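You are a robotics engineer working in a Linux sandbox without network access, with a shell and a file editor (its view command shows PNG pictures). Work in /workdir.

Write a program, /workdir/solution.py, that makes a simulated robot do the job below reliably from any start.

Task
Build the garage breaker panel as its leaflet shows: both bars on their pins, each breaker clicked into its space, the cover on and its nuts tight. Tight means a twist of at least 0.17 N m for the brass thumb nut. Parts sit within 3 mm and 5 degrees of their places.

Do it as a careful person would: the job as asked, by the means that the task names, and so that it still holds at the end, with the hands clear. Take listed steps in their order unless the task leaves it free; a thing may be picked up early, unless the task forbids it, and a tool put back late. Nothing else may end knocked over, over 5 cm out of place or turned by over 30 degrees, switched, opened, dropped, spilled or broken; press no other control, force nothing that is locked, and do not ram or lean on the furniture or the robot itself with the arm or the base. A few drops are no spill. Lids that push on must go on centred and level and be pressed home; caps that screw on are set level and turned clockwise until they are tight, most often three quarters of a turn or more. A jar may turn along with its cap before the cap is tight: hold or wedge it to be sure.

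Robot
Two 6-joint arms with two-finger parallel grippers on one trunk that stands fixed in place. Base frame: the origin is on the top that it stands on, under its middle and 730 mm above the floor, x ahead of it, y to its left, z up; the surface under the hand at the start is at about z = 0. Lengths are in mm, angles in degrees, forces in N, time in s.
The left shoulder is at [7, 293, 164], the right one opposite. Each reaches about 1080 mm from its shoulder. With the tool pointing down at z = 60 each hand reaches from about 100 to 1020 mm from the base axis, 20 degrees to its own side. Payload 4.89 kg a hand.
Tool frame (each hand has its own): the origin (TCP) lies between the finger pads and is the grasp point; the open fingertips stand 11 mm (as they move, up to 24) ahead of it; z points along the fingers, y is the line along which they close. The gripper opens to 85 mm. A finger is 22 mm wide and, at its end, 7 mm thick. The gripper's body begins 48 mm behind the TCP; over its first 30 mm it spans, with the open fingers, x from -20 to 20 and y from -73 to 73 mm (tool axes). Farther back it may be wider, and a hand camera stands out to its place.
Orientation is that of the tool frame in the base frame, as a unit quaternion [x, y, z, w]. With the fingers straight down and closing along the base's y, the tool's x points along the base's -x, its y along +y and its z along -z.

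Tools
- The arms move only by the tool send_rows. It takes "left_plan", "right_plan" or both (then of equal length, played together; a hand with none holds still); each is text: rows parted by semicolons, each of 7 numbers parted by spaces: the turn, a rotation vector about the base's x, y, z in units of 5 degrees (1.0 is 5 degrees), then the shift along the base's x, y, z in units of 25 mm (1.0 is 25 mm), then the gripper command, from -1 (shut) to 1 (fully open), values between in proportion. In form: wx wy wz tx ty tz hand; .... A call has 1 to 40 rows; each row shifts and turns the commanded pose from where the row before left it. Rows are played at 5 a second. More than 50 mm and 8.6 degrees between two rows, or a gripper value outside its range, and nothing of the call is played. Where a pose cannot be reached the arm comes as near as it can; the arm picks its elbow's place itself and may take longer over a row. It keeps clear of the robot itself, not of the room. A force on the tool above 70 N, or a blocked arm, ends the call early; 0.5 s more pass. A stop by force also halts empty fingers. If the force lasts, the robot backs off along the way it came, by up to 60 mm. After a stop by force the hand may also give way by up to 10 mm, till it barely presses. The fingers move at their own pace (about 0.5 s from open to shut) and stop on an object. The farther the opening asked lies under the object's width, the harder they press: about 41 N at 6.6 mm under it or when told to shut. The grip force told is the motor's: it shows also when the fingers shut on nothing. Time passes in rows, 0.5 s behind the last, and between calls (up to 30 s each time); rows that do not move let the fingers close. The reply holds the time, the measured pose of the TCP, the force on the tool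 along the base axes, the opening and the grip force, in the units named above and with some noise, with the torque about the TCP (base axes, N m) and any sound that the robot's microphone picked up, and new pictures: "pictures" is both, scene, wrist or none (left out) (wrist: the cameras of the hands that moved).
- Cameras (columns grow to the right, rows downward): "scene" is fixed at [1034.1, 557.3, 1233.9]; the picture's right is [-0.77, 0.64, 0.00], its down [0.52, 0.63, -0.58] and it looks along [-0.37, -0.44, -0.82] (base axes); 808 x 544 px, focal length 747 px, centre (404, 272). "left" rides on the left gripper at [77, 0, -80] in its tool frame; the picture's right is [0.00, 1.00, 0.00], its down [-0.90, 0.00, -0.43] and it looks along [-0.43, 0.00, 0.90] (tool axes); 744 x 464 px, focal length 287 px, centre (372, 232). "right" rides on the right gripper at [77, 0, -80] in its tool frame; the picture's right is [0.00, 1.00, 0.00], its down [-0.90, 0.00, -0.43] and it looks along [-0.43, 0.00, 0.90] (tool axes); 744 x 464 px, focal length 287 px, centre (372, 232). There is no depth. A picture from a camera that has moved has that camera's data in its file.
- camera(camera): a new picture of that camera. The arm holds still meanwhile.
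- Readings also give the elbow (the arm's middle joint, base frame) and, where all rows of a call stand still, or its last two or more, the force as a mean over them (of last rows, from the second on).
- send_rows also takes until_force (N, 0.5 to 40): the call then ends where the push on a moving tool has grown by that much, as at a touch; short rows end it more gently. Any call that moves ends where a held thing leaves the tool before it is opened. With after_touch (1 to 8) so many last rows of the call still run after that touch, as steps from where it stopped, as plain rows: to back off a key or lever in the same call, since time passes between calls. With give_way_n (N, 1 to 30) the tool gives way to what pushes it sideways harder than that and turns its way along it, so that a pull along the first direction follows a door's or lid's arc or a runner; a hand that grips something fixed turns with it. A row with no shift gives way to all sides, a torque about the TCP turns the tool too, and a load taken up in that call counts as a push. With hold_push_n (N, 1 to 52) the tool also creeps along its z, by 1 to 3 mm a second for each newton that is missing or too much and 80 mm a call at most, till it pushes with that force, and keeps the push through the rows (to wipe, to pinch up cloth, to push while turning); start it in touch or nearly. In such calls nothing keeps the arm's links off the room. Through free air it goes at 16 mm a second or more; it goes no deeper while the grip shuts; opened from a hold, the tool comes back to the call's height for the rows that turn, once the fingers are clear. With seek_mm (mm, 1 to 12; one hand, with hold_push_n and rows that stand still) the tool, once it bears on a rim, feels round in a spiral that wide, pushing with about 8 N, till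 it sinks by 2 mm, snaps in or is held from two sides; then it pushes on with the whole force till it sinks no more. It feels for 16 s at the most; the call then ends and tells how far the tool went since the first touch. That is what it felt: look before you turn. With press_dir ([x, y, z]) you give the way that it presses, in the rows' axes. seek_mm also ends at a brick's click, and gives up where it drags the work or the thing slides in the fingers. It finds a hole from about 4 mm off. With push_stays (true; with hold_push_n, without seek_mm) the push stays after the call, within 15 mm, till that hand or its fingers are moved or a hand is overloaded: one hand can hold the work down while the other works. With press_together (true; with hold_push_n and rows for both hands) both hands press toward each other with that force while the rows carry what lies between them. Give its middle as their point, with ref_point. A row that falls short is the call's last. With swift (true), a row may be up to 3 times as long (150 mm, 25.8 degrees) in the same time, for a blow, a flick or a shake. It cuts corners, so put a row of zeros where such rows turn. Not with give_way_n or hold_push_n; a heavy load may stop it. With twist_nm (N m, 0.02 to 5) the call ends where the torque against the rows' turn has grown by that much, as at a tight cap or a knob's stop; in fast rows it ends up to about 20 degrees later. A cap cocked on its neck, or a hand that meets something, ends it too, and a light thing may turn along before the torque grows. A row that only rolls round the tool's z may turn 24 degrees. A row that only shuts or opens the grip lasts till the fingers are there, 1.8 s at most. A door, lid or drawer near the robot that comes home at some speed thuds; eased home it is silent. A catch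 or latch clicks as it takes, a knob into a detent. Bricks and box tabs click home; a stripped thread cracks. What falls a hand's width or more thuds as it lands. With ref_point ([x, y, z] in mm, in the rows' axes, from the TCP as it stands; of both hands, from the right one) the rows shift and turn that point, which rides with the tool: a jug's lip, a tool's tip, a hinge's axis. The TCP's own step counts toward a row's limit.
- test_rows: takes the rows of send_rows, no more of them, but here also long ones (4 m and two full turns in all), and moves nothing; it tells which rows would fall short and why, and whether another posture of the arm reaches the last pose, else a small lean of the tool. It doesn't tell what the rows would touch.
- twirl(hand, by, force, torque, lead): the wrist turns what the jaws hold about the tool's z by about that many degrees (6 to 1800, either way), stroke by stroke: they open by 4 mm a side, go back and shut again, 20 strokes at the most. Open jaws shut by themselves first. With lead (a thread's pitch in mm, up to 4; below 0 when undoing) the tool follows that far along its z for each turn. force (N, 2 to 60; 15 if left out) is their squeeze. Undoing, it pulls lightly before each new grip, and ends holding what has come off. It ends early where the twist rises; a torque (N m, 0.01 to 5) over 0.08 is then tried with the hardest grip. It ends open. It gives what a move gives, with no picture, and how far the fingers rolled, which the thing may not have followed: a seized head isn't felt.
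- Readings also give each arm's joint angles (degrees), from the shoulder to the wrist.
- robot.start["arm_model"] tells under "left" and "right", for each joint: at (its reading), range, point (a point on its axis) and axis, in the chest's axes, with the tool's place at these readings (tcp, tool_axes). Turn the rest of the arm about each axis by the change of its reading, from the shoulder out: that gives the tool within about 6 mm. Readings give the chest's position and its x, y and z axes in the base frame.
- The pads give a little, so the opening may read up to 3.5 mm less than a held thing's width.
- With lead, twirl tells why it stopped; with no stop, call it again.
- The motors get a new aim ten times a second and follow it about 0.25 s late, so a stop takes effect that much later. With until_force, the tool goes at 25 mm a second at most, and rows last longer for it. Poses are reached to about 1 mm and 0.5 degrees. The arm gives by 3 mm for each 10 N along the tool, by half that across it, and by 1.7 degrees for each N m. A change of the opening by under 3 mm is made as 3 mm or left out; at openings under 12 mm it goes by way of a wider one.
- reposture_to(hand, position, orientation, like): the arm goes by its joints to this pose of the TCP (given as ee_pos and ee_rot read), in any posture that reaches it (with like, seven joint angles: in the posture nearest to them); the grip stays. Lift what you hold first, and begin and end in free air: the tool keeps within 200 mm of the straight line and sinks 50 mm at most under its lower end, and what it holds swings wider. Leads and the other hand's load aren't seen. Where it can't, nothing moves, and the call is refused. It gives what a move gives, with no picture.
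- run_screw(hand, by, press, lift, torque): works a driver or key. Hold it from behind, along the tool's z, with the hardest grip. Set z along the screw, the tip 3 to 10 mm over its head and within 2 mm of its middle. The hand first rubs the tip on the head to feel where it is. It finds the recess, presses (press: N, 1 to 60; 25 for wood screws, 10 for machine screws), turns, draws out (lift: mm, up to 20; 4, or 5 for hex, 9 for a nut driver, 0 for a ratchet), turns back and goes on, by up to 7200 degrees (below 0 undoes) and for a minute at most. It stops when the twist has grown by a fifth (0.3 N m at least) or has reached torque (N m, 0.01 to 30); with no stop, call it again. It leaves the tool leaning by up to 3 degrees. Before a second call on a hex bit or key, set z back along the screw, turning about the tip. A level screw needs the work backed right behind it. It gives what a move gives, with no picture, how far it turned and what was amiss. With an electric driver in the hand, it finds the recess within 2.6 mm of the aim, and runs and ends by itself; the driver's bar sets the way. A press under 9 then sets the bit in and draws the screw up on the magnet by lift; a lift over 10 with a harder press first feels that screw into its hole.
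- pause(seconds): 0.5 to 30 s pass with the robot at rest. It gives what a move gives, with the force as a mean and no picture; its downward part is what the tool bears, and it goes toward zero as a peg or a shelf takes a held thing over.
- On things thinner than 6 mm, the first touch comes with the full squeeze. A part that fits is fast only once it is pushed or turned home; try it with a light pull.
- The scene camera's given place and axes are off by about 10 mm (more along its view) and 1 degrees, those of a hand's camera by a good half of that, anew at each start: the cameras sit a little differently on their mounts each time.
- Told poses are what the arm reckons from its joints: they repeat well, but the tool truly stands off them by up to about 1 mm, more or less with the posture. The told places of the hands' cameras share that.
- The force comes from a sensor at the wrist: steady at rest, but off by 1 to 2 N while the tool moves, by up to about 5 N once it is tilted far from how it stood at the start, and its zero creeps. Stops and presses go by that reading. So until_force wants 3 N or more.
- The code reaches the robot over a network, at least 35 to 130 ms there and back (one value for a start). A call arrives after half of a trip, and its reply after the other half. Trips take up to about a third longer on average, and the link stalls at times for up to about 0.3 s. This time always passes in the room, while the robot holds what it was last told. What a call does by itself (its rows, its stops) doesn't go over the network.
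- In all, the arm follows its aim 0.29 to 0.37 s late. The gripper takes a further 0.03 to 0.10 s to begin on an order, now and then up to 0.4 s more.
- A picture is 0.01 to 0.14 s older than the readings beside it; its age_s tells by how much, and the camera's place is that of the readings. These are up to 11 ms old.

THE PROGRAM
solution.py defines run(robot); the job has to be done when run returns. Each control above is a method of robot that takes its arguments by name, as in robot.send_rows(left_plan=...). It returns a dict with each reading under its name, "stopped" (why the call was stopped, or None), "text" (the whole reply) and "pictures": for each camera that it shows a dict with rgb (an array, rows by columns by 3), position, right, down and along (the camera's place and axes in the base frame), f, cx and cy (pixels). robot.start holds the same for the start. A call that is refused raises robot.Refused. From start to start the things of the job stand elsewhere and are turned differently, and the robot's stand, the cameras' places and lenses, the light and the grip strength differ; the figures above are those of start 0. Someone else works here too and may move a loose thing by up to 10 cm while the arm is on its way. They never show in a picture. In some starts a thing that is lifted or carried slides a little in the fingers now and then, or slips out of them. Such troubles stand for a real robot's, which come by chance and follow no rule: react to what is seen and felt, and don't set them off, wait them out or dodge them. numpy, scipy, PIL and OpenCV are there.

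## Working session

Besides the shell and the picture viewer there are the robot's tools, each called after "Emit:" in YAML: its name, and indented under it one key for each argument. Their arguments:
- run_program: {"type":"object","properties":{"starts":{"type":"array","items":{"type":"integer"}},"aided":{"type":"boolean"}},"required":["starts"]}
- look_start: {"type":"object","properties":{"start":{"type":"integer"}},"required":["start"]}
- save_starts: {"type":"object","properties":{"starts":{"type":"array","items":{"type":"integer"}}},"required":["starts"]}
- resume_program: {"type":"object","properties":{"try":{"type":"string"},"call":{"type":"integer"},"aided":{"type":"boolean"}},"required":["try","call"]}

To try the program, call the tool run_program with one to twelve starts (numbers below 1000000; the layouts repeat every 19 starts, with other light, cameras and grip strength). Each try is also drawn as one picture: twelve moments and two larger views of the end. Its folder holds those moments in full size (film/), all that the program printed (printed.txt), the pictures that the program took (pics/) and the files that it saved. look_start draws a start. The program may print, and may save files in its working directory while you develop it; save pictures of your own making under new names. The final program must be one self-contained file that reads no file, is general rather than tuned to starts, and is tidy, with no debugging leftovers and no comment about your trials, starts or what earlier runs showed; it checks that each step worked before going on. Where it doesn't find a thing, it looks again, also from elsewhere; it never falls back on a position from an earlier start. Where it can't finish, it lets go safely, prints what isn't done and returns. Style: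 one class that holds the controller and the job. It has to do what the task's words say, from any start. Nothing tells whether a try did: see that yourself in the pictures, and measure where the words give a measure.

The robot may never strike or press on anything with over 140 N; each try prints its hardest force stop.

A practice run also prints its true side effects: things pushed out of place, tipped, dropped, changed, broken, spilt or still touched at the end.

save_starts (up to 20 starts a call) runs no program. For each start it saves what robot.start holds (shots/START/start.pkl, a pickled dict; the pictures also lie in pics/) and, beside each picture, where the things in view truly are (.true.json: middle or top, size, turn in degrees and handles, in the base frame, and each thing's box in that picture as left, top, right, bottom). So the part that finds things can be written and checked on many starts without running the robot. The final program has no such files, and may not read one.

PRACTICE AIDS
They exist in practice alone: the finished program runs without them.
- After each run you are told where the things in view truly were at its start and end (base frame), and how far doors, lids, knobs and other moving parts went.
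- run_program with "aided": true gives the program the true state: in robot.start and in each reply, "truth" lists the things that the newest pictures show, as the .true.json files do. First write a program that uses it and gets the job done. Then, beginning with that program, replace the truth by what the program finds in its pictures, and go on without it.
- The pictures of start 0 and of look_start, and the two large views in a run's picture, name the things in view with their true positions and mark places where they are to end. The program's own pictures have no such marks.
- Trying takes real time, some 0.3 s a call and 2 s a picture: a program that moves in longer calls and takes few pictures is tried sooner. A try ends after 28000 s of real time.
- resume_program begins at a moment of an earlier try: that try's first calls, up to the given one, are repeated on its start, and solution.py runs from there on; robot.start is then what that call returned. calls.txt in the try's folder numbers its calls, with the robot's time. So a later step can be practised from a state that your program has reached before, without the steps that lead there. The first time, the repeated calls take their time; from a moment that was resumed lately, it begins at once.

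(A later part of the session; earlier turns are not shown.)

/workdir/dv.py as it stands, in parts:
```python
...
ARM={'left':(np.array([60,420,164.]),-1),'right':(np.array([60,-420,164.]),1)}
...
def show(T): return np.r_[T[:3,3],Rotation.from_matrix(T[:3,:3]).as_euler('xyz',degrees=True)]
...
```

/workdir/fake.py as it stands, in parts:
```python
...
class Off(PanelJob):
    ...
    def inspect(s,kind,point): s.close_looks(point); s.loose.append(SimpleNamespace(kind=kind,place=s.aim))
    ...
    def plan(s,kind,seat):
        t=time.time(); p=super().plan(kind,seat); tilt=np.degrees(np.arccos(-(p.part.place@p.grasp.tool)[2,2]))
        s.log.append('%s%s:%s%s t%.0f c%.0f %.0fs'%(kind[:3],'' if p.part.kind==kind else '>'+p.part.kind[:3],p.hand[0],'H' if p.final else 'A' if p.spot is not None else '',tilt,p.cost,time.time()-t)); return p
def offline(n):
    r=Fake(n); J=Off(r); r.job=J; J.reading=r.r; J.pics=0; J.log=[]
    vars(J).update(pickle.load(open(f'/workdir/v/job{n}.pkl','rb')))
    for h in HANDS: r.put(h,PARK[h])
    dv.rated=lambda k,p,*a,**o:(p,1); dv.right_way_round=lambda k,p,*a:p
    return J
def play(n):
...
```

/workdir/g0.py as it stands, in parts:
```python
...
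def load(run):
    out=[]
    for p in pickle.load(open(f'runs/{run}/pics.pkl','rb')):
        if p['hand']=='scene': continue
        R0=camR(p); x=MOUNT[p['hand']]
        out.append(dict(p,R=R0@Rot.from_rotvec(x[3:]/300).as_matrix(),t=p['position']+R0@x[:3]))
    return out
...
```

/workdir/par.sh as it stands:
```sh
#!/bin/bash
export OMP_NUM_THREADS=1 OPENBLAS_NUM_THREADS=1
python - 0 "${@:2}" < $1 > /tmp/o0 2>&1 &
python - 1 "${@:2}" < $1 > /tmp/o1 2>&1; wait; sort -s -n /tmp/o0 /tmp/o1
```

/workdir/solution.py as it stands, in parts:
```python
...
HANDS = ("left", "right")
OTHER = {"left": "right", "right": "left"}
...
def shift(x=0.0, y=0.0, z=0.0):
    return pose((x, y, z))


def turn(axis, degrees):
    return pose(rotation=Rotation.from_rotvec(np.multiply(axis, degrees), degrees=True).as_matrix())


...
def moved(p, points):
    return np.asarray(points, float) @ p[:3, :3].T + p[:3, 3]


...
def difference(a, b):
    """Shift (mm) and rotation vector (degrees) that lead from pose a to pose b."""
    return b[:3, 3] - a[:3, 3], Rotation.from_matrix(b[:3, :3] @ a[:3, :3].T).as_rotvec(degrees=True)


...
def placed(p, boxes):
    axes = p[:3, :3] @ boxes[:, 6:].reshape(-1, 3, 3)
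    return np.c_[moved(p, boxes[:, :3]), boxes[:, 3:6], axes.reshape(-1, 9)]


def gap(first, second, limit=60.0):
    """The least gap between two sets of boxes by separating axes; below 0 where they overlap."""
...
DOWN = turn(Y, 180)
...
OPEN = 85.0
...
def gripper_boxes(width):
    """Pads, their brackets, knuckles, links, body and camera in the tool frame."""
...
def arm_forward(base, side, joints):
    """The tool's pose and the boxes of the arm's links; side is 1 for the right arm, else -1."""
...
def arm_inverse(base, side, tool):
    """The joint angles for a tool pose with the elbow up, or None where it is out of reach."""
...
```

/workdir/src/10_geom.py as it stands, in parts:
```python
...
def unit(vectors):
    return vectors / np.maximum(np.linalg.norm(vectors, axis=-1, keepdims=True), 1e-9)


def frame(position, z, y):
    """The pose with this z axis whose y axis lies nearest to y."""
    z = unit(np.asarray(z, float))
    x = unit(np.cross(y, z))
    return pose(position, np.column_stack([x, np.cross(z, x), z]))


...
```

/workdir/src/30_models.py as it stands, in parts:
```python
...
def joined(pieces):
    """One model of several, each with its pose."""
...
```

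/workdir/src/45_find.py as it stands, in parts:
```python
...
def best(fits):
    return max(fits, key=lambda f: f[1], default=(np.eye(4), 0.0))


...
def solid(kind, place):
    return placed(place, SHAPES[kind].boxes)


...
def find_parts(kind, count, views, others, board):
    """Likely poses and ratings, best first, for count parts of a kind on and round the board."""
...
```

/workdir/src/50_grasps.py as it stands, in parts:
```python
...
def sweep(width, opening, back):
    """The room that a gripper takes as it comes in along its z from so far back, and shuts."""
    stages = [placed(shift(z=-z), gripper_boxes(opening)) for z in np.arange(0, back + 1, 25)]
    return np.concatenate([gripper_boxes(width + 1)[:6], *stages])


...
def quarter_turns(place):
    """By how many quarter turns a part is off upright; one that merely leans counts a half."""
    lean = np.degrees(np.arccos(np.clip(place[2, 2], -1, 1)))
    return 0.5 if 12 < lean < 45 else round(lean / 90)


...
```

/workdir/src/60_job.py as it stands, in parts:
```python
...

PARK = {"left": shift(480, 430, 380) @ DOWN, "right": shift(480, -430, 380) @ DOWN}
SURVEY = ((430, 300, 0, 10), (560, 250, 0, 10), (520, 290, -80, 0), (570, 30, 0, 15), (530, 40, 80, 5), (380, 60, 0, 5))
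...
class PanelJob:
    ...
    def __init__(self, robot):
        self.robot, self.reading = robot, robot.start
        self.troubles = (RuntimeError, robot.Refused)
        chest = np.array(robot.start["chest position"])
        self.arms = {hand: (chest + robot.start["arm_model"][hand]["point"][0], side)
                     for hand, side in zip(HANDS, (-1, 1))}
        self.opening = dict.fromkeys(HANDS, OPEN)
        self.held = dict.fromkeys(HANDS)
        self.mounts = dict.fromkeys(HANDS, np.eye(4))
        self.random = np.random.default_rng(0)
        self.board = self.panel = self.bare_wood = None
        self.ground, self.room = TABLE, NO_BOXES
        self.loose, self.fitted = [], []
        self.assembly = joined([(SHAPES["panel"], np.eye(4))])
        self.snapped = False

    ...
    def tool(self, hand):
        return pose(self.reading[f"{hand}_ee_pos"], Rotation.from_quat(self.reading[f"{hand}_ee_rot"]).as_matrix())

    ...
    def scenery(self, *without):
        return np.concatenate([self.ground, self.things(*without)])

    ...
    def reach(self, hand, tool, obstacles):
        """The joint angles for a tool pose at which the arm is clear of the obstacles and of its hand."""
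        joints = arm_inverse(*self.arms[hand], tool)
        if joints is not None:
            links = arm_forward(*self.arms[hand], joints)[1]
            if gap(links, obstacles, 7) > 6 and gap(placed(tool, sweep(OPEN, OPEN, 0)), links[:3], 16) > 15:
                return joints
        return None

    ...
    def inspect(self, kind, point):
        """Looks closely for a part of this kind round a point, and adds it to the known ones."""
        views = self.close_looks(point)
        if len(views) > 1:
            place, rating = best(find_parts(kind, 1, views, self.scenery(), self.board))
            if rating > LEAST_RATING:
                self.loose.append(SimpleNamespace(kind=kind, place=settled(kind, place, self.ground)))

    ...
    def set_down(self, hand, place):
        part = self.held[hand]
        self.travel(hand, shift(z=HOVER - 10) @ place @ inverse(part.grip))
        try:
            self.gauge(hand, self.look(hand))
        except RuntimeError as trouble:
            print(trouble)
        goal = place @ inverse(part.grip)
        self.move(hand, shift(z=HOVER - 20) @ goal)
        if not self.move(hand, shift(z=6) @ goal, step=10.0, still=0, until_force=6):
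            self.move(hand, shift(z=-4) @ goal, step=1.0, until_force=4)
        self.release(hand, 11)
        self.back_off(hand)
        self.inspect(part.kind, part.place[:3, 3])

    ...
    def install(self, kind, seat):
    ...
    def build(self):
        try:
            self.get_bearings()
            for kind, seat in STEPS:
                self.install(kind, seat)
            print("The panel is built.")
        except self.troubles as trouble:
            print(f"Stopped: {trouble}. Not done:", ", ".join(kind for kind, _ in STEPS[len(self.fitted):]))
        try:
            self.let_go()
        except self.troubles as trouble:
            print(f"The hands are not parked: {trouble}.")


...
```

```bash
cd /workdir; python - <<'E'
f='src/60_job.py'; s=open(f).read()
s=s.replace('''            place, rating = best(find_parts(kind, 1, views, self.scenery(), self.board))
''','''            place, rating = best((place, rating) for place, rating in find_parts(kind, 1, views, self.scenery(), self.board)
                                 if np.linalg.norm(solid(kind, place)[0, :3] - point) < 60)
''')
s=s.replace("self.inspect(part.kind, part.place[:3, 3])","self.inspect(part.kind, solid(part.kind, part.place)[0, :3])")
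open(f,'w').write(s)
f='src/10_geom.py'; s=open(f).read()
s=s.replace('''def frame(position, z, y):''','''def cross(a, b):
    return a[..., [1, 2, 0]] * b[..., [2, 0, 1]] - a[..., [2, 0, 1]] * b[..., [1, 2, 0]]


def frame(position, z, y):''')
s=s.replace("np.cross(","cross(").replace("x = unit(cross(y, z))","x = unit(cross(np.asarray(y), z))")
open(f,'w').write(s)
f='fake.py'; s=open(f).read()
s=s.replace("np.arccos(-(p.part.place@p.grasp.tool)[2,2])","np.arccos(min(1,-(p.part.place@p.grasp.tool)[2,2]))")
open(f,'w').write(s)
E
./par.sh /tmp/p.py 9 18 | cut -c1-400
cat > /tmp/q.py <<'E'
from fake import *
import sys
S=[int(a) for a in sys.argv[2:]] or list(range(19))
for s in S[int(sys.argv[1])::2]: play(s)
E
cp /tmp/q.py plan_test.txt; timeout 500 ./par.sh /tmp/q.py
```

```text
9 33 17 maxerr 2.1 cov 0.61 |0.61; whi 0.27 |0.02; gre 0.42; blu 0.39; red 0.24; yel 0.32; sil 0.25 |0.04; cop 0.19 |0.01; nut 0.41 |0.01; INSPECT; cop 0.24 |0.22 [0, 0, 0, 0, 0, 0]
18 34 17 maxerr 1.9 cov 0.55 |0.55; whi 0.45 |0.01; gre 0.45; blu 0.46; red 0.30; yel 0.43; sil 0.31 |0.04; cop 0.28 |0.04; nut 0.14 |0.04; INSPECT; nut 0.28 |0.26 [0, 0, 0, 2, 0, 1]
0 OK 23s rows 2211 calls 285 pics 72 sil:r t0 c1 0s; cop:r t0 c1 0s; whi:rH t0 c1 2s; blu:r t0 c1 0s; red:rH t0 c1 2s; blu:rH t0 c1 3s; yel:rH t0 c1 2s; gre:rH t0 c1 2s; red:rH t0 c1 0s; blu:rH t16 c2 0s; red:rH t0 c2 0s; blu:rA t14 c3 1s; blu:r t0 c1 0s; cov:l t0 c1 0s; nut:l t0 c1 0s; nut:l t0 c1 0s; nut:l t0 c1 0s; nut:l t0 c1 0s {}
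1 FAIL no red part can be taken 18s rows 1426 calls 179 pics 47 sil:r t0 c1 0s; cop:rA t0 c6 1s; cop:r t0 c1 0s; whi:rH t16 c5 3s; blu:r t0 c1 0s; red:rH t0 c1 2s; blu:rH t0 c1 2s; yel:rH t3 c3 2s; gre:r t0 c1 0s; red:rH t0 c5 0s; blu:rH t0 c1 0s {}
2 OK 32s rows 2401 calls 307 pics 79 sil:r t0 c4 0s; cop:r t0 c1 0s; whi:rH t0 c1 0s; blu:rH t0 c1 1s; red:r t0 c1 0s; blu:rH t0 c2 0s; yel:rH t14 c1 0s; gre:rH t1 c2 0s; red:rH t3 c1 0s; blu:rH t0 c2 0s; red:rH t3 c2 0s; blu:rH t0 c1 0s; cov:l t0 c1 0s; nut:r t0 c1 2s; nut:r t0 c4 2s; nut:rA t15 c3 9s; nut:r t0 c1 0s; nut:lA t16 c4 7s; nut:l t0 c4 1s {}
3 OK 11s rows 2158 calls 285 pics 72 sil:rA t0 c3 1s; sil:r t0 c2 0s; cop:r t0 c1 0s; whi:r t0 c1 0s; blu:rH t0 c1 0s; red:rH t0 c1 0s; blu:rH t0 c1 0s; yel:rH t4 c2 0s; gre:r t0 c1 0s; red:rH t0 c1 0s; blu:rH t0 c1 0s; red:rH t4 c2 0s; blu:rH t3 c2 0s; cov:l t0 c1 0s; nut:r t0 c1 0s; nut:l t0 c1 0s; nut:l t0 c1 0s; nut:l t0 c1 0s {}
4 FAIL loop 145s rows 1634 calls 194 pics 66 sil:r t0 c1 0s; cop:r t0 c1 0s; whi>blu:rA t15 c6 13s; whi>blu:rA t15 c3 12s; whi>gre:rA t0 c0 15s; whi>blu:lA t0 c1 27s; whi>blu:lA t30 c7 15s; whi>gre:rA t0 c0 9s; whi>gre:rA t0 c0 8s; whi>gre:rA t0 c0 8s; whi>gre:rA t0 c0 8s; whi>gre:rA t0 c0 8s; whi>gre:rA t0 c0 8s; whi>gre:rA t0 c0 8s {}
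5 OK 14s rows 2300 calls 296 pics 77 sil:r t0 c1 0s; cop:r t0 c1 0s; whi:rH t0 c1 0s; blu:r t0 c1 0s; red:rH t0 c1 0s; blu:rH t0 c1 0s; yel:rH t26 c4 0s; gre:r t0 c1 0s; red:rH t0 c1 0s; blu:lH t3 c2 0s; red:rA t15 c4 1s; red:rH t0 c1 0s; blu:rH t19 c4 0s; cov:l t0 c1 0s; nut:l t0 c1 0s; nut:l t0 c1 0s; nut:l t0 c1 0s; nut:lA t4 c3 0s; nut:l t0 c1 0s {('links', 'back_off'): -3.8}
6 FAIL loop 29s rows 3914 calls 445 pics 131 sil:l t0 c1 0s; cop:l t0 c1 0s; whi:lH t5 c2 0s; blu:lH t0 c1 0s; red:l t0 c1 0s; blu:lH t0 c1 0s; yel:lA t12 c4 1s; yel:lH t0 c1 0s; gre:lH t0 c1 0s; red:rH t0 c1 0s; blu:lH t0 c1 0s; red:rH t0 c2 0s; blu:lH t0 c2 0s; cov:r t0 c1 0s; nut:l t0 c1 0s; nut:r t0 c1 0s; nut:l t0 c3 0s; nut:rA t0 c12 1s; nut:rA t0 c12 1s; nut:rA t0 c12 1s; nut:rA t0 c12 1s; nut:rA t0 c12 1s; nut:rA t0 c12 1s; nut:rA t0 c12 1s; nut:rA t0 c12 1s; nut:rA t0 c12 1s; nut:rA t0 c12 1s; nut:rA t0 c12 1s; nut:rA t0 c12 1s {('other', 'pick'): -33.1, ('other', 'lift'): -33.3, ('other', 'hand_over'): -14.6}
7 FAIL no nut part can be taken 16s rows 2236 calls 290 pics 77 sil:r t0 c1 0s; cop:r t0 c1 0s; whi:r t0 c1 0s; blu:rH t0 c1 0s; red:r t0 c1 0s; blu:rH t0 c1 0s; yel:rA t15 c3 1s; yel:r t0 c1 0s; gre:rH t0 c1 2s; red:rH t0 c1 0s; blu:lH t0 c2 0s; red:rH t14 c2 0s; blu:rA t18 c4 1s; blu:rH t0 c1 0s; cov:l t0 c1 0s; nut:l t0 c1 0s; nut:l t0 c1 0s; nut:rA t4 c2 1s; nut:r t0 c1 0s {('links', 'back_off'): -2.2}
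8 FAIL no nut part can be taken 23s rows 2139 calls 272 pics 69 sil:r t0 c1 0s; cop:r t0 c1 0s; whi:rH t0 c1 0s; blu:rH t0 c1 1s; red:r t0 c1 0s; blu:rH t0 c2 1s; yel:rH t15 c3 0s; gre:r t0 c1 0s; red:rH t0 c1 0s; blu:rH t14 c2 1s; red:rH t2 c3 0s; blu:rH t24 c4 0s; cov:l t0 c1 0s; nut:r t0 c1 1s; nut:l t0 c1 1s; nut:rA t4 c2 4s; nut:r t0 c1 1s {('hand', 'lift'): -0.7}
9 OK 13s rows 2164 calls 289 pics 74 sil:r t0 c1 0s; cop:r t0 c1 0s; whi:rH t4 c2 0s; blu:rH t0 c1 0s; red:r t0 c2 0s; blu:rH t2 c1 0s; yel:rH t3 c2 0s; gre:lH t16 c5 1s; red:rH t0 c2 0s; blu:rH t3 c2 0s; red:rA t14 c4 1s; red:rH t0 c1 0s; blu:rH t0 c3 0s; cov:l t0 c1 0s; nut:l t0 c1 0s; nut:l t0 c1 0s; nut:l t0 c1 0s; nut:l t0 c1 0s {}
10 OK 21s rows 2612 calls 344 pics 91 sil:r t0 c1 0s; cop:r t0 c1 0s; whi:rH t0 c1 0s; blu:rH t0 c1 1s; red:rH t0 c2 0s; blu:rH t0 c1 1s; yel>blu:rA t0 c1 2s; yel:rA t17 c4 1s; yel:rH t15 c4 0s; gre:rH t0 c1 0s; red:rH t3 c2 0s; blu:rH t0 c1 1s; red:rH t16 c2 0s; blu:rA t11 c4 1s; blu:rH t0 c1 0s; cov:l t0 c1 0s; nut:l t0 c1 0s; nut:r t0 c1 0s; nut:r t0 c2 0s; nut:lA t15 c3 1s; nut:r t0 c4 1s {}
11 FAIL loop 31s rows 3549 calls 463 pics 136 sil:r t0 c1 0s; cop:r t0 c1 0s; whi:rH t0 c1 0s; blu:r t0 c1 0s; red:rH t14 c3 1s; blu:rH t0 c1 0s; yel:rH t0 c1 0s; gre:rH t0 c1 0s; red:rH t0 c1 1s; blu:rH t0 c2 0s; red:rA t19 c4 1s; red:rH t0 c1 0s; blu:rH t19 c2 0s; cov:l t0 c1 0s; nut:r t0 c1 1s; nut:l t0 c1 1s; nut:lA t15 c3 3s; nut:r t0 c1 0s; nut:rA t15 c8 1s; nut:rA t15 c8 1s; nut:lA t15 c8 1s; nut:lA t15 c8 1s; nut:lA t15 c8 1s; nut:lA t15 c8 1s; nut:lA t15 c8 1s; nut:lA t15 c8 1s; nut:lA t15 c8 1s; nut:lA t15 c8 1s; nut:lA t15 c8 1s; nut:lA t15 c8 1s {}
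12 OK 26s rows 2835 calls 352 pics 94 sil:r t0 c1 0s; cop:r t0 c1 0s; whi:rH t0 c1 0s; blu:r t0 c1 0s; red:rH t0 c1 1s; blu:rH t0 c1 0s; yel:rH t0 c1 0s; gre:rH t13 c2 0s; red:rH t0 c1 1s; blu:rH t5 c2 0s; red:rH t52 c5 1s; blu:rA t16 c4 1s; blu:rH t0 c1 0s; cov:l t0 c1 0s; nut:r t0 c1 1s; nut:lA t15 c3 3s; nut:l t0 c1 1s; nut:lA t30 c4 3s; nut:l t0 c1 0s; nut:lA t20 c9 1s; nut:rA t45 c7 1s; nut:l t0 c1 0s {('links', 'back_off'): -8.1}
13 OK 11s rows 1927 calls 261 pics 65 sil:r t0 c1 0s; cop:r t0 c1 0s; whi:r t0 c1 0s; blu:r t0 c1 0s; red:rH t0 c1 0s; blu:r t0 c1 0s; yel:rH t4 c2 0s; gre:rH t0 c1 0s; red:rH t0 c1 0s; blu:lH t0 c2 0s; red:rH t5 c2 0s; blu:rH t4 c2 0s; cov:l t0 c1 0s; nut:r t0 c1 0s; nut:l t0 c1 0s; nut:l t0 c1 0s; nut:l t0 c1 0s {('hand', 'lift'): 2.6}
14 FAIL no red part can be taken 17s rows 1763 calls 217 pics 59 sil:r t0 c1 0s; cop:rA t0 c3 1s; cop:r t0 c2 0s; whi:rH t0 c3 0s; blu:rH t0 c1 1s; red:rH t0 c1 1s; blu:rH t0 c1 1s; yel:rA t18 c4 1s; yel:rH t0 c1 0s; gre:r t0 c1 0s; red:rA t6 c3 2s; red:rH t0 c1 0s; blu:rH t0 c1 0s {('other', 'lift'): 0.7}
15 OK 15s rows 2331 calls 301 pics 77 sil:r t0 c1 0s; cop:r t0 c1 0s; whi:rH t0 c1 0s; blu:r t0 c1 0s; red:rH t0 c1 1s; blu:rH t19 c2 1s; yel:rH t20 c3 0s; gre:r t0 c1 0s; red:rH t2 c2 0s; blu:rH t15 c3 1s; red:rH t16 c3 0s; blu:lH t0 c4 0s; cov:l t0 c1 0s; nut:r t0 c1 0s; nut:l t0 c1 0s; nut:l t0 c1 0s; nut:lA t15 c8 1s; nut:rA t45 c8 1s; nut:l t0 c1 0s {}
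16 OK 11s rows 1978 calls 273 pics 67 sil:r t0 c1 0s; cop:r t0 c4 0s; whi:r t0 c1 0s; blu:r t0 c1 0s; red:rH t0 c1 1s; blu:rH t0 c1 0s; yel:rH t0 c1 0s; gre:rH t0 c1 0s; red:rH t0 c1 0s; blu:rH t0 c1 0s; red:rH t29 c3 0s; blu:rH t14 c2 0s; cov:l t0 c1 0s; nut:r t0 c1 0s; nut:l t0 c1 0s; nut:r t0 c1 0s; nut:l t0 c1 0s {}
17 OK 13s rows 2310 calls 293 pics 74 sil:rA t0 c6 0s; sil:r t0 c1 0s; cop:r t0 c1 0s; whi:rH t0 c1 0s; blu:r t0 c1 0s; red:rH t0 c1 0s; blu:rH t0 c1 0s; yel:rH t0 c1 0s; gre:rH t4 c2 0s; red:rH t16 c1 0s; blu:rH t0 c1 0s; red:rH t0 c2 0s; blu:rH t0 c1 0s; cov:l t0 c1 0s; nut:r t0 c1 0s; nut:l t0 c1 0s; nut:l t0 c1 0s; nut:l t0 c1 0s {}
18 FAIL no clear way for the left hand 7s rows 998 calls 130 pics 33 sil:r t0 c1 0s; cop:r t0 c2 0s; whi:rH t0 c1 0s; blu:r t0 c1 0s; red:r t0 c1 0s; blu:lH t0 c1 0s; yel:rH t0 c2 0s; gre:rH t0 c1 0s; red:lH t7 c3 1s {}
```

```bash
cd /workdir; ls runs; ls runs/008_start0 runs/008_start0/pics | head -40; head -12 runs/008_start0/calls.txt | cut -c1-200; cat runs/008_start0/pics/*left.json | head -c 900; grep -m2 -A22 "heard" runs/008_start0/printed.txt | head -60 | cut -c1-300; du -sh runs; df -h /workdir | tail -1
```

```text
002_start0
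003_start0
004_start0
005_start0
006_start0
007_start0
008_start0
009_start0
009_start1
009_start2
009_start3
009_start4
009_start5
009_start6
009_start7
009_start8
009_start9
010_start10
010_start11
010_start12
010_start13
010_start14
010_start15
010_start16
010_start17
010_start18
runs/008_start0:
calls.txt
film
film.png
pics
pics.pkl
printed.txt
solution.py

runs/008_start0/pics:
094_left.json
094_left.png
098_right.json
098_right.png
105_right.json
105_right.png
131_right.json
131_right.png
135_left.json
135_left.png
138_left.json
138_left.png
140_left.json
140_left.png
143_left.json
143_left.png
145_left.json
145_left.png
147_left.json
147_left.png
148_scene.json
148_scene.png
150_left.json
150_left.png
152_left.json
152_left.png
155_left.json
155_left.png
158_left.json
158_left.png
1 2.8 s send_rows
2 6.6 s send_rows
3 6.7 s camera
4 10.3 s send_rows
5 10.4 s camera
6 13.8 s send_rows
7 15.9 s send_rows
8 17.1 s send_rows
9 19.1 s send_rows
10 21.9 s send_rows
11 21.9 s camera
12 23.5 s send_rows
{"position": [510.6, -39.9, 237.0], "right": [-0.0017, 1.0, 0.0012], "down": [0.9999, 0.0017, 0.0091], "along": [0.0091, 0.0013, -0.9999], "f": 287.0, "cx": 372.0, "cy": 232.0, "age_s": 0.04}{"position": [458.0, 269.6, 210.6], "right": [0.003, 1.0, 0.0029], "down": [0.9031, -0.004, 0.4294], "along": [0.4294, 0.0013, -0.9031], "f": 287.0, "cx": 372.0, "cy": 232.0, "age_s": 0.045}{"position": [458.4, 269.8, 131.5], "right": [0.0018, 1.0, 0.0016], "down": [0.9021, -0.0023, 0.4314], "along": [0.4314, 0.0008, -0.9021], "f": 287.0, "cx": 372.0, "cy": 232.0, "age_s": 0.029}{"position": [457.9, 269.1, 142.6], "right": [0.0032, 1.0, 0.0042], "down": [0.9037, -0.0046, 0.4283], "along": [0.4283, 0.0026, -0.9037], "f": 287.0, "cx": 372.0, "cy": 232.0, "age_s": 0.031}{"position": [458.1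, 269.3, 172.0], "right": [0.0027, 1.0, 0.0041], "down": [0.9037, -0.0042, 0.4283], "along": [0.4283, 0.0025, -0.903push r [475.2 -17.4  86.8] err [-0.1 -1.6 10.3] [-0.41  0.24  0.  ] F [-6.8, -10.8, 23.9] [-0.38, 0.32, 0.06] w 44.0 40.9 184.2 ['heard: snap']
unload r [475.1 -17.4  86.8] err [-0.1  0.   0. ] [ 0.08 -0.08 -0.  ] F [2.0, -3.7, -0.9] [-0.01, 0.08, 0.3] w 44.0 41.0 185.2 []
   truth blue breaker [638.0, -428.0, 18.0] -95.0 75 [0.0, 35.0]
   truth red breaker [701.0, -7.0, 21.0] 0.0 90 [12.0, 31.0]
   truth blue breaker [708.0, -247.0, 21.0] 1.0 90 [12.0, 31.0]
   truth red breaker [692.0, -119.0, 21.0] 27.0 90 [12.0, 31.0]
   truth blue breaker [708.0, 66.0, 21.0] 0.0 79 [0.0, 42.0]
   truth red breaker [475.0, -39.0, 55.0] 90.0 0 [22.0, 88.0]
   truth blue breaker [475.0, -19.0, 55.0] 90.0 0 [22.0, 88.0]
down l [535.1 269.9  51.1] err [ 0.1 -0.1 -0.4] [ 0.23  0.   -0.23] F [0.8, 0.0, 0.0] [0.0, 0.12, 0.01] w 24.0 0.1 196.2 []
grip tab l [535.  269.9  51.2] err [ 0.  -0.1 -0.3] [ 0.11 -0.11 -0.11] F [0.3, -0.1, 0.4] [0.05, -0.12, 0.06] w 4.0 38.2 197.6 []
lift10 l [534.3 269.3  61.8] err [-0.7 -0.7  0.3] [ 0.34  0.11 -0.23] F [-1.1, 0.6, -4.1] [-0.25, -0.15, -0.02] w 4.0 38.2 199.8 []
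   truth panel cover [535.0, 314.0, 45.0] 180.0 0 [34.0, 55.0]
lift40 l [534.6 269.7  91.5] err [-0.4 -0.3  0. ] [ 0.23  0.11 -0.23] F [-0.3, 0.1, -3.7] [-0.19, -0.03, -0.02] w 4.0 37.6 202.5 []
   truth panel cover [535.0, 315.0, 74.0] 180.0 0 [63.0, 85.0]
lift100 l [534.6 269.7 151.7] err [-0.4 -0.3  0.2] [ 0.34  0.11 -0.23] F [-1.3, -0.1, -4.6] [-0.17, -0.17, -0.02] w 4.0 37.3 205.2 []
   truth panel cover [535.0, 315.0, 134.0] 180.0 0 [123.0, 145.0]
over l [429.2  10.2 151.3] err [-0.8  0.2 -0.2] [-0.08 -0.08 -0.32] F [0.3, 0.1, -4.1] [-0.01, 0.24, -0.01] w 4.0 37.7 209.7 []
   truth panel cover [474.0, 9.0, 128.0] 90.0 1 [117.0, 140.0]
over l [429.1  10.  120. ] err [-0.9  0.   0. ] [-0.08 -0.08 -0.32] F [-0.9, 0.3, -4.0] [-0.03, 0.07, -0.01] w 4.0 37.6 212.1 []
   truth panel cover [474.0, 9.0, 97.0] 90.0 1 [85.0, 109.0]
touch l [429.9  10.2  97. ] err [-0.1  0.2 17. ] [ 0.08 -0.41 -0.16] F [-0.9, 0.4, -2.2] [-0.07, -0.12, 0.06] w 4.0 38.0 215.8 ["stopped in row 15 (left hand): the force on the tool changed by as much as was asked; the commanded pose now lies on the row's line, as far along as the tool got"]
   truth panel cover [475.0, 10.0, 75.0] 90.0 0 [65.0, 85.0]
826M	runs
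/dev/vda        252G  2.4G   79G   3% /
```

```bash
cd /workdir; cat > devwrap.txt <<'E'


# ======================= development wrapper
import pickle, sys, time, traceback, re, copy
RESUME = None
np.set_printoptions(linewidth=220, suppress=True, precision=1)
LOG = open("log.txt", "w")
LOOKS = open("looks.pkl", "wb")
def log(*a): print(*a, file=LOG, flush=True)
def six(T): return np.r_[T[:3, 3], Rotation.from_matrix(T[:3, :3]).as_rotvec(degrees=True)]
def stack():
    f, names = sys._getframe(1), []
    while f:
        if f.f_code.co_qualname.startswith("PanelJob.") and "<" not in f.f_code.co_name: names.append(f.f_code.co_name)
        f = f.f_back
    return ">".join(n for n in names[::-1] if n not in ("build", "install", "advance", "send", "move"))
NAMES = {'white': 'white', 'green': 'green', 'blue': 'blue', 'red': 'red', 'yellow': 'yellow', 'silver': 'neutral', 'copper': 'ground', 'nut': 'brass', 'cover': 'panel cover'}
def middle(kind, T): return moved(T, (0, 0, 7 if kind == 'nut' else 6.5 if kind in BARS else 10 if kind == 'cover' else 33))
class Spy:
    def __init__(s, robot): s.r, s.start, s.Refused, s.n, s.truth, s.job = robot, robot.start, robot.Refused, 0, [], None
    def __getattr__(s, name):
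        f = getattr(s.r, name)
        def call(**k):
            try: r = f(**k)
            except s.Refused as e:
                log("REFUSED", stack(), name, e); raise
            s.n += 1
            if r.get("pictures"): s.truth = r.get("truth") or []
            h = k.get("hand") or k.get("camera") or ("left" if "left_plan" in k else "right")
            rows = k.get(h + "_plan", "").count(";") + 1
            heard = re.findall(r"heard: [^\n]*", r["text"])
            if name == "camera":
                p = dict(r["pictures"][h]); p["rgb"] = cv2.imencode(".png", np.asarray(p["rgb"], np.uint8))[1]
                pickle.dump(dict(n=s.n, stack=stack(), hand=h, picture=p, state=state(s.job), truth=s.truth), LOOKS); LOOKS.flush()
                log(s.n, stack(), "CAM", h[0])
            else:
                log(s.n, "%.0f" % r["clock"], stack(), "" if name == "send_rows" else name, h[0], rows, k.get("until_force", ""), np.array(r[h + "_ee_pos"]),
                    "F", np.array(r[h + "_contact_force"]), "M %.2f %.2f %.2f" % tuple(r[h + "_torque"]), "w", r[h + "_grip_width"], (r["stopped"] or "")[:150], *heard,
                    *([r["text"][:400].replace("\n", " ")] if name == "twirl" else []))
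            return r
        return call
def state(J):
    d = {k: v for k, v in vars(J).items() if k not in ("robot", "troubles", "assembly", "fitted", "reading")}
    d["done"], d["seats"] = len(J.fitted), [seat for _, seat in J.fitted]
    d["reading"] = {k: v for k, v in J.reading.items() if k not in ("pictures", "truth")}
    return d
def truth_err(kind, T):
    c = [np.array(t["centre"]) - middle(kind, T) for t in SPY.truth if t["name"].startswith(NAMES[kind])]
    return min(c, key=np.linalg.norm) if c else None
_rated, _fit, _find = rated, fit, find_parts
def rated(kind, place, views, others, **o):
    T, q = _rated(kind, place, views, others, **o)
    who = sys._getframe(1).f_code.co_qualname
    if who.startswith("PanelJob.") and "<" not in who:
        log("     rated", who[9:], kind, "%.2f" % q, "moved", np.r_[difference(place, T)], "truth-est", truth_err(kind, T) if len(views) == 1 else "")
    return T, q
def fit(model, place, *a, **o):
    T, q = _fit(model, place, *a, **o)
    who = sys._getframe(1).f_code.co_qualname
    if who.startswith("PanelJob."): log("     fit", who[9:], len(model.boxes), "%.2f" % q, "moved", np.r_[difference(place, T)])
    return T, q
def find_parts(kind, count, *a):
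    F = _find(kind, count, *a)
    log("     find", kind, count, [(middle(kind, T).round().tolist(), quarter_turns(T), round(float(q), 2)) for T, q in F[:count + 1]])
    return F
class DevJob(PanelJob):
    def plan(s, kind, seat):
        pickle.dump(state(s), open("state_%d.pkl" % SPY.n, "wb"))
        p = super().plan(kind, seat)
        log("PLAN call", SPY.n, "step", len(s.fitted), kind, p.part.kind, p.hand, "HANDOVER" if p.final else "ASIDE %s" % six(p.spot) if p.spot is not None else "", "cost %.1f" % p.cost,
            "part", six(p.part.place), "w", p.grasp.width, "tilt %.0f" % np.degrees(np.arccos(min(1, -(p.part.place @ p.grasp.tool)[2, 2]))))
        return p
    def gauge(s, hand, view):
        part = s.held[hand]; before = part.grip
        super().gauge(hand, view)
        log("     gauge", part.kind, "moved(tool axes)", np.r_[difference(before, part.grip)], "truth-est", truth_err(part.kind, s.tool(hand) @ part.grip))
    def advance(s, kind, seat):
        try: return super().advance(kind, seat)
        except s.troubles as e:
            log("SETBACK", e); raise
def run(robot):
    global SPY
    SPY = Spy(robot)
    if RESUME:
        d = pickle.load(open("/workdir/runs/%s/state_%d.pkl" % RESUME, "rb")); SPY.n = RESUME[1]
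        SPY.start = pickle.load(open("/workdir/shots/0/start.pkl", "rb"))
    J = SPY.job = DevJob(SPY)
    if RESUME:
        J.fitted = [(SHAPES[k], seat) for (k, _), seat in zip(STEPS, d.pop("seats"))]; d.pop("done"); vars(J).update(d); J.reading = robot.start
        J.assembly = joined([(SHAPES["panel"], np.eye(4))] + J.fitted); J.get_bearings = lambda: None
    t = time.time()
    try: J.build()
    except Exception:
        log(traceback.format_exc()); print(traceback.format_exc()[-900:])
    print("calls", SPY.n, "clock", J.reading["clock"], "real %.0f" % (time.time() - t), "cpu %.0f" % time.process_time())
E
cat > mk.sh <<'E'
#!/bin/bash
# mk.sh final | dev [RUN CALL]
cd /workdir; cat src/*.py > solution.py
if [ "$1" != final ]; then cat devwrap.txt >> solution.py; [ -n "$2" ] && sed -i "s/^RESUME = None/RESUME = ('$2', $3)/" solution.py; fi
python -c "import ast;ast.parse(open('/workdir/solution.py').read())" && wc -l solution.py
E
chmod +x mk.sh; sed -i 's/            for kind, seat in STEPS:\n                self.install/X/' src/60_job.py; python - <<'E'
f='/workdir/src/60_job.py'; s=open(f).read()
s=s.replace('''            for kind, seat in STEPS:
                self.install(kind, seat)
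''','''            while len(self.fitted) < len(STEPS):
                self.install(*STEPS[len(self.fitted)])
''')
open(f,'w').write(s)
E
./mk.sh dev
cat > /tmp/t.py <<'E'
from fake import *
# survey poses against the real leaflets and rooms
for n in range(19):
    J=offline(n); out=[]
    for hand,sign in zip(HANDS,(1,-1)):
        for k,(x,y,yaw,tilt) in enumerate(SURVEY):
            goal = shift(x, sign * y, 310) @ turn(Z, sign * yaw) @ turn(Y, tilt) @ DOWN
            q=arm_inverse(*ARM[hand],goal)
            if q is None: out.append((hand,k,'none')); continue
            L=arm_forward(*ARM[hand],q)[1]; g=gap(np.r_[L,placed(goal,gripper_boxes(85))],J.room)
            if g<25: out.append((hand[0],k,round(g)))
        L=arm_forward(*ARM[hand],arm_inverse(*ARM[hand],PARK[hand]))[1]; g=gap(L,J.room)
        if g<25: out.append((hand[0],'park',round(g)))
    print(n,out)
E
python - < /tmp/t.py
```

```text
1824 solution.py
0 []
1 []
2 []
3 []
4 [('r', 'park', 8)]
5 []
6 []
7 []
8 [('l', 'park', 17)]
9 []
10 []
11 [('l', 'park', 18)]
12 []
13 []
14 []
15 []
16 [('l', 'park', 22)]
17 []
18 [('l', 'park', 20)]
```

```bash
cd /workdir; cat > /tmp/t.py <<'E'
from fake import *
R=[pickle.load(open(f'v/job{n}.pkl','rb'))['room'] for n in range(19)]
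for x in (340,380,420,460):
  for y in (430,480,530):
    for z in (380,):
      for yaw in (0,):
        G=[]
        for hand,sign in zip(HANDS,(1,-1)):
            T=shift(x,sign*y,z)@turn(Z,sign*yaw)@DOWN; q=arm_inverse(*ARM[hand],T)
            L=np.r_[arm_forward(*ARM[hand],q)[1],placed(T,gripper_boxes(85))]; G+=[gap(L,r) for r in R]
        print(x,y,z,q,round(min(G)))
print([ (show(pickle.load(open(f'v/fixed.pkl','rb'))[n]['leaflet'])[[0,1,5]]) for n in range(19)])
E
python - < /tmp/t.py
```

```text
340 430 380 [-30.62 -33.15 108.04  74.89  90.   -30.62] 8
340 480 380 [-40.   -32.19 107.66  75.47  90.   -40.  ] -2
340 530 380 [-47.9  -29.96 106.72  76.76  90.   -47.9 ] -21
380 430 380 [-26.53 -27.02 105.34  78.31  90.   -26.53] 11
380 480 380 [-34.92 -26.21 104.93  78.72  90.   -34.92] 3
380 530 380 [-42.3  -24.3  103.91  79.62  90.   -42.3 ] -16
420 430 380 [-23.44 -21.08 102.06  80.98  90.   -23.44] 11
420 480 380 [-31.   -20.37 101.63  81.26  90.   -31.  ] 4
420 530 380 [-37.84 -18.7  100.57  81.87  90.   -37.84] -13
460 430 380 [-21.   -15.28  98.25  82.96  90.   -21.  ] 9
460 480 380 [-27.88 -14.66  97.8   83.14  90.   -27.88] 5
460 530 380 [-34.22 -13.18  96.7   83.53  90.   -34.22] -12
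[array([295.12,  53.53,  78.72]), array([350.06, -80.14,  98.75]), array([322.59,  31.66,  95.14]), array([311.35, 112.31,  79.71]), array([306.21, -45.72,  89.15]), array([384.64, -40.87,  78.9 ]), array([597.41, -75.91, -90.25]), array([345.61, 100.07,  84.74]), array([303.83,  30.46,  89.35]), array([388.89, -54.44,  81.48]), array([383.23,  78.05,  96.89]), array([307.8 ,  35.62,  92.62]), array([299.92,  16.44,  85.78]), array([324.79,   8.03,  91.21]), array([288.66, -22.13,  98.77]), array([321.85,  17.99,  93.12]), array([307.52, 105.07,  86.2 ]), array([362.62,  43.54,  84.43]), array([301.48,  27.88,  86.38])]
```

```bash
cd /workdir; python - <<'E'
f='/workdir/src/60_job.py'; s=open(f).read()
s=s.replace('''PARK = {"left": shift(480, 430, 380) @ DOWN, "right": shift(480, -430, 380) @ DOWN}''','''PARK = {"left": shift(450, 410, 380) @ DOWN, "right": shift(450, -410, 380) @ DOWN}''')
s=s.replace('''        self.opening = dict.fromkeys(HANDS, OPEN)
''','''        self.parked = {hand: np.r_[arm_forward(*arm, arm_inverse(*arm, PARK[hand]))[1],
                                   placed(PARK[hand], gripper_boxes(OPEN))] for hand, arm in self.arms.items()}
        self.opening = dict.fromkeys(HANDS, OPEN)
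''')
s=s.replace('''        """The joint angles for a tool pose at which the arm is clear of the obstacles and of its hand."""
        joints = arm_inverse(*self.arms[hand], tool)
        if joints is not None:
            links = arm_forward(*self.arms[hand], joints)[1]
            if gap(links, obstacles, 7) > 6 and gap(placed(tool, sweep(OPEN, OPEN, 0)), links[:3], 16) > 15:
                return joints
''','''        """The joint angles for a tool pose at which the arm is clear of the obstacles, its hand and the other arm."""
        joints = arm_inverse(*self.arms[hand], tool)
        if joints is not None:
            links, gripper = arm_forward(*self.arms[hand], joints)[1], placed(tool, sweep(OPEN, OPEN, 0))
            if (gap(links, obstacles, 7) > 6 and gap(gripper, links[:3], 16) > 15
                    and gap(np.r_[links, gripper], self.parked[OTHER[hand]], 26) > 25):
                return joints
''')
open(f,'w').write(s)
E
./mk.sh dev
```

```text
1827 solution.py
```

Emit:
run_program:
  starts: [0,13,16,17]
  aided: true

```text
start 0: the program ran to its end; ended at 2298 s after 917 calls; force stops 0; side effects: none; picture: runs/011_start0/film.png
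truly, at the start (base frame, mm): garage breaker panel middle [475.0, 10.0, 47.0], turned 90.0 degrees; neutral bar middle [400.0, -295.0, 26.0], turned 90.0 degrees; ground bar middle [450.0, -295.0, 26.0], turned 90.0 degrees; panel cover middle [535.0, 315.0, 34.0], turned 180.0 degrees; white double breaker middle [520.0, -359.0, 31.0], turned -113.0 degrees; blue breaker middle [638.0, -428.0, 18.0], turned -95.0 degrees; red breaker middle [701.0, -7.0, 21.0], turned -1.0 degrees; blue breaker middle [708.0, -247.0, 21.0], turned 1.0 degrees; yellow breaker middle [391.0, -410.0, 21.0], turned -90.0 degrees; green double breaker middle [535.0, -255.0, 31.0], turned 83.0 degrees; red breaker middle [692.0, -119.0, 21.0], turned 25.0 degrees; blue breaker middle [708.0, 66.0, 21.0], turned 0.0 degrees; red breaker middle [618.0, -194.0, 21.0], turned -24.0 degrees; blue breaker middle [704.0, -192.0, 45.0], turned -91.0 degrees; brass thumb nut middle [644.0, 124.0, 19.0], turned -121.0 degrees; brass thumb nut middle [588.0, 14.0, 19.0], turned -90.0 degrees
truly, at the end (base frame, mm): garage breaker panel middle [474.0, 10.0, 47.0], turned 90.0 degrees; panel cover middle [474.0, 9.0, 74.0], turned 90.0 degrees; white double breaker middle [474.0, -87.0, 55.0], turned 90.0 degrees; blue breaker middle [474.0, 116.0, 55.0], turned 90.0 degrees; red breaker middle [474.0, 97.0, 55.0], turned 90.0 degrees; blue breaker middle [474.0, -19.0, 55.0], turned 89.0 degrees; yellow breaker middle [474.0, 0.0, 55.0], turned 90.0 degrees; green double breaker middle [474.0, 29.0, 55.0], turned 90.0 degrees; red breaker middle [474.0, -39.0, 55.0], turned 89.0 degrees; blue breaker middle [474.0, 78.0, 55.0], turned 90.0 degrees; red breaker middle [474.0, 58.0, 55.0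], turned 90.0 degrees; blue breaker middle [474.0, -58.0, 55.0], turned 90.0 degrees; brass thumb nut middle [406.0, 143.0, 73.0], turned -144.0 degrees; brass thumb nut middle [542.0, 143.0, 73.0], turned -126.0 degrees; brass thumb nut middle [542.0, -123.0, 73.0], turned 29.0 degrees; brass thumb nut middle [406.0, -123.0, 73.0], turned 54.0 degrees
Setback: the left hand does not see the blue part.
Setback: the left hand does not see the yellow part.
Setback: the left hand does not see the red part.
Setback: a part is not where it was.
Setback: the left hand does not see the red part.
The panel is built.
calls 917 clock 2297.9 real 3411 cpu 111

start 13: the program ran to its end; ended at 948 s after 495 calls; force stops 0; side effects: none; picture: runs/011_start13/film.png
truly, at the start (base frame, mm): garage breaker panel middle [475.0, 10.0, 47.0], turned 90.0 degrees; neutral bar middle [400.0, -295.0, 26.0], turned 90.0 degrees; ground bar middle [450.0, -295.0, 26.0], turned 90.0 degrees; panel cover middle [535.0, 315.0, 34.0], turned 180.0 degrees; white double breaker middle [643.0, -251.0, 45.0], turned 90.0 degrees; blue breaker middle [454.0, -425.0, 17.0], turned -90.0 degrees; red breaker middle [717.0, -143.0, 19.0], turned 0.0 degrees; blue breaker middle [643.0, -313.0, 45.0], turned 90.0 degrees; yellow breaker middle [721.0, -392.0, 17.0], turned 0.0 degrees; green double breaker middle [544.0, -232.0, 31.0], turned -140.0 degrees; red breaker middle [552.0, -329.0, 21.0], turned -49.0 degrees; blue breaker middle [595.0, 53.0, 21.0], turned -165.0 degrees; red breaker middle [589.0, -408.0, 21.0], turned -94.0 degrees; blue breaker middle [643.0, -189.0, 45.0], turned 90.0 degrees; brass thumb nut middle [617.0, -42.0, 19.0], turned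 115.0 degrees; brass thumb nut middle [635.0, 114.0, 19.0], turned -108.0 degrees
truly, at the end (base frame, mm): garage breaker panel middle [475.0, 10.0, 47.0], turned 90.0 degrees; neutral bar middle [416.0, 10.0, 49.0], turned -90.0 degrees; ground bar middle [536.0, 9.0, 49.0], turned -90.0 degrees; panel cover middle [535.0, 315.0, 34.0], turned -180.0 degrees; white double breaker middle [475.0, -87.0, 55.0], turned 90.0 degrees; blue breaker middle [454.0, -425.0, 17.0], turned -90.0 degrees; red breaker middle [717.0, -143.0, 19.0], turned 0.0 degrees; blue breaker middle [475.0, -19.0, 55.0], turned 90.0 degrees; yellow breaker middle [475.0, 0.0, 55.0], turned 90.0 degrees; green double breaker middle [544.0, -232.0, 31.0], turned -154.0 degrees; red breaker middle [552.0, -329.0, 21.0], turned -81.0 degrees; blue breaker middle [595.0, 53.0, 21.0], turned -174.0 degrees; red breaker middle [475.0, -39.0, 55.0], turned 89.0 degrees; blue breaker middle [475.0, -58.0, 55.0], turned 90.0 degrees; brass thumb nut middle [617.0, -42.0, 19.0], turned 115.0 degrees; brass thumb nut middle [635.0, 114.0, 19.0], turned -108.0 degrees
Setback: the left hand does not see the yellow part.
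Setback: a part is not where it was.
Setback: the left hand does not see the yellow part.
Setback: the yellow part is not seen in its seat.
Setback: no yellow part is in sight.
Setback: no yellow part is in sight.
Setback: no yellow part is in sight.
Setback: no yellow part is in sight.
Stopped: the yellow part could not be built in. Not done: yellow, green, red, blue, red, blue, cover, nut, nut, nut, nut
calls 495 clock 948.0 real 1279 cpu 110

start 16: the program ran to its end; ended at 464 s after 236 calls; force stops 0; side effects: none; picture: runs/011_start16/film.png
truly, at the start (base frame, mm): garage breaker panel middle [425.0, 33.0, 47.0], turned 89.0 degrees; neutral bar middle [344.0, -271.0, 26.0], turned 89.0 degrees; ground bar middle [394.0, -272.0, 26.0], turned 89.0 degrees; panel cover middle [491.0, 337.0, 34.0], turned 179.0 degrees; white double breaker middle [588.0, -231.0, 45.0], turned 89.0 degrees; blue breaker middle [448.0, -276.0, 45.0], turned 6.0 degrees; red breaker middle [602.0, -150.0, 21.0], turned 112.0 degrees; blue breaker middle [640.0, -310.0, 21.0], turned 37.0 degrees; yellow breaker middle [452.0, -379.0, 21.0], turned -100.0 degrees; green double breaker middle [408.0, -153.0, 31.0], turned 114.0 degrees; red breaker middle [497.0, -299.0, 21.0], turned -149.0 degrees; blue breaker middle [665.0, 67.0, 20.0], turned -1.0 degrees; red breaker middle [669.0, -385.0, 17.0], turned -1.0 degrees; blue breaker middle [503.0, -177.0, 21.0], turned 174.0 degrees; brass thumb nut middle [549.0, -32.0, 19.0], turned -176.0 degrees; brass thumb nut middle [639.0, 145.0, 19.0], turned -14.0 degrees
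truly, at the end (base frame, mm): garage breaker panel middle [425.0, 33.0, 47.0], turned 89.0 degrees; neutral bar middle [344.0, -271.0, 26.0], turned 89.0 degrees; ground bar middle [394.0, -272.0, 26.0], turned 89.0 degrees; panel cover middle [491.0, 337.0, 34.0], turned 179.0 degrees; white double breaker middle [588.0, -231.0, 45.0], turned 89.0 degrees; blue breaker middle [448.0, -276.0, 45.0], turned 6.0 degrees; red breaker middle [602.0, -150.0, 21.0], turned 112.0 degrees; blue breaker middle [640.0, -310.0, 21.0], turned 37.0 degrees; yellow breaker middle [452.0, -379.0, 21.0], turned -100.0 degrees; green double breaker middle [408.0, -153.0, 31.0], turned 114.0 degrees; red breaker middle [497.0, -299.0, 21.0], turned -149.0 degrees; blue breaker middle [665.0, 67.0, 20.0], turned -1.0 degrees; red breaker middle [669.0, -385.0, 17.0], turned -1.0 degrees; blue breaker middle [503.0, -177.0, 21.0], turned 174.0 degrees; brass thumb nut middle [549.0, -32.0, 19.0], turned -176.0 degrees; brass thumb nut middle [639.0, 145.0, 19.0], turned -14.0 degrees
Setback: a part is not where it was.
Setback: a part is not where it was.
Setback: a part is not where it was.
Setback: a part is not where it was.
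Setback: a part is not where it was.
Setback: a part is not where it was.
Setback: a part is not where it was.
Setback: a part is not where it was.
Stopped: the silver part could not be built in. Not done: silver, copper, white, blue, red, blue, yellow, green, red, blue, red, blue, cover, nut, nut, nut, nut
calls 236 clock 463.9 real 602 cpu 89

start 17: the program ran to its end; ended at 584 s after 302 calls; force stops 0; side effects: none; picture: runs/011_start17/film.png
truly, at the start (base frame, mm): garage breaker panel middle [520.0, 3.0, 47.0], turned 90.0 degrees; neutral bar middle [445.0, -302.0, 26.0], turned 90.0 degrees; ground bar middle [495.0, -302.0, 26.0], turned 90.0 degrees; panel cover middle [581.0, 308.0, 34.0], turned 180.0 degrees; white double breaker middle [720.0, -368.0, 31.0], turned -93.0 degrees; blue breaker middle [575.0, -258.0, 45.0], turned 90.0 degrees; red breaker middle [686.0, -94.0, 21.0], turned 41.0 degrees; blue breaker middle [700.0, -171.0, 21.0], turned 142.0 degrees; yellow breaker middle [606.0, -415.0, 21.0], turned -99.0 degrees; green double breaker middle [758.0, -57.0, 30.0], turned 0.0 degrees; red breaker middle [401.0, -300.0, 19.0], turned 180.0 degrees; blue breaker middle [486.0, -209.0, 21.0], turned -92.0 degrees; red breaker middle [598.0, -326.0, 21.0], turned -57.0 degrees; blue breaker middle [735.0, -286.0, 21.0], turned -35.0 degrees; brass thumb nut middle [644.0, -11.0, 19.0], turned -10.0 degrees; brass thumb nut middle [717.0, 141.0, 19.0], turned 29.0 degrees
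truly, at the end (base frame, mm): garage breaker panel middle [520.0, 3.0, 47.0], turned 90.0 degrees; neutral bar middle [460.0, 3.0, 49.0], turned 90.0 degrees; ground bar middle [580.0, 3.0, 49.0], turned -90.0 degrees; panel cover middle [581.0, 308.0, 34.0], turned 180.0 degrees; white double breaker middle [720.0, -368.0, 31.0], turned -89.0 degrees; blue breaker middle [575.0, -258.0, 45.0], turned 90.0 degrees; red breaker middle [686.0, -94.0, 21.0], turned 40.0 degrees; blue breaker middle [700.0, -171.0, 21.0], turned 137.0 degrees; yellow breaker middle [606.0, -415.0, 21.0], turned -98.0 degrees; green double breaker middle [758.0, -57.0, 30.0], turned 0.0 degrees; red breaker middle [401.0, -300.0, 19.0], turned 180.0 degrees; blue breaker middle [486.0, -209.0, 21.0], turned -88.0 degrees; red breaker middle [598.0, -326.0, 21.0], turned -51.0 degrees; blue breaker middle [735.0, -286.0, 21.0], turned -32.0 degrees; brass thumb nut middle [644.0, -11.0, 19.0], turned -10.0 degrees; brass thumb nut middle [717.0, 141.0, 19.0], turned 29.0 degrees
Setback: a part is not where it was.
Setback: a part is not where it was.
Setback: a part is not where it was.
Setback: a part is not where it was.
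Setback: a part is not where it was.
Setback: a part is not where it was.
Setback: a part is not where it was.
Setback: a part is not where it was.
Stopped: the white part could not be built in. Not done: white, blue, red, blue, yellow, green, red, blue, red, blue, cover, nut, nut, nut, nut
calls 302 clock 584.4 real 750 cpu 92
```

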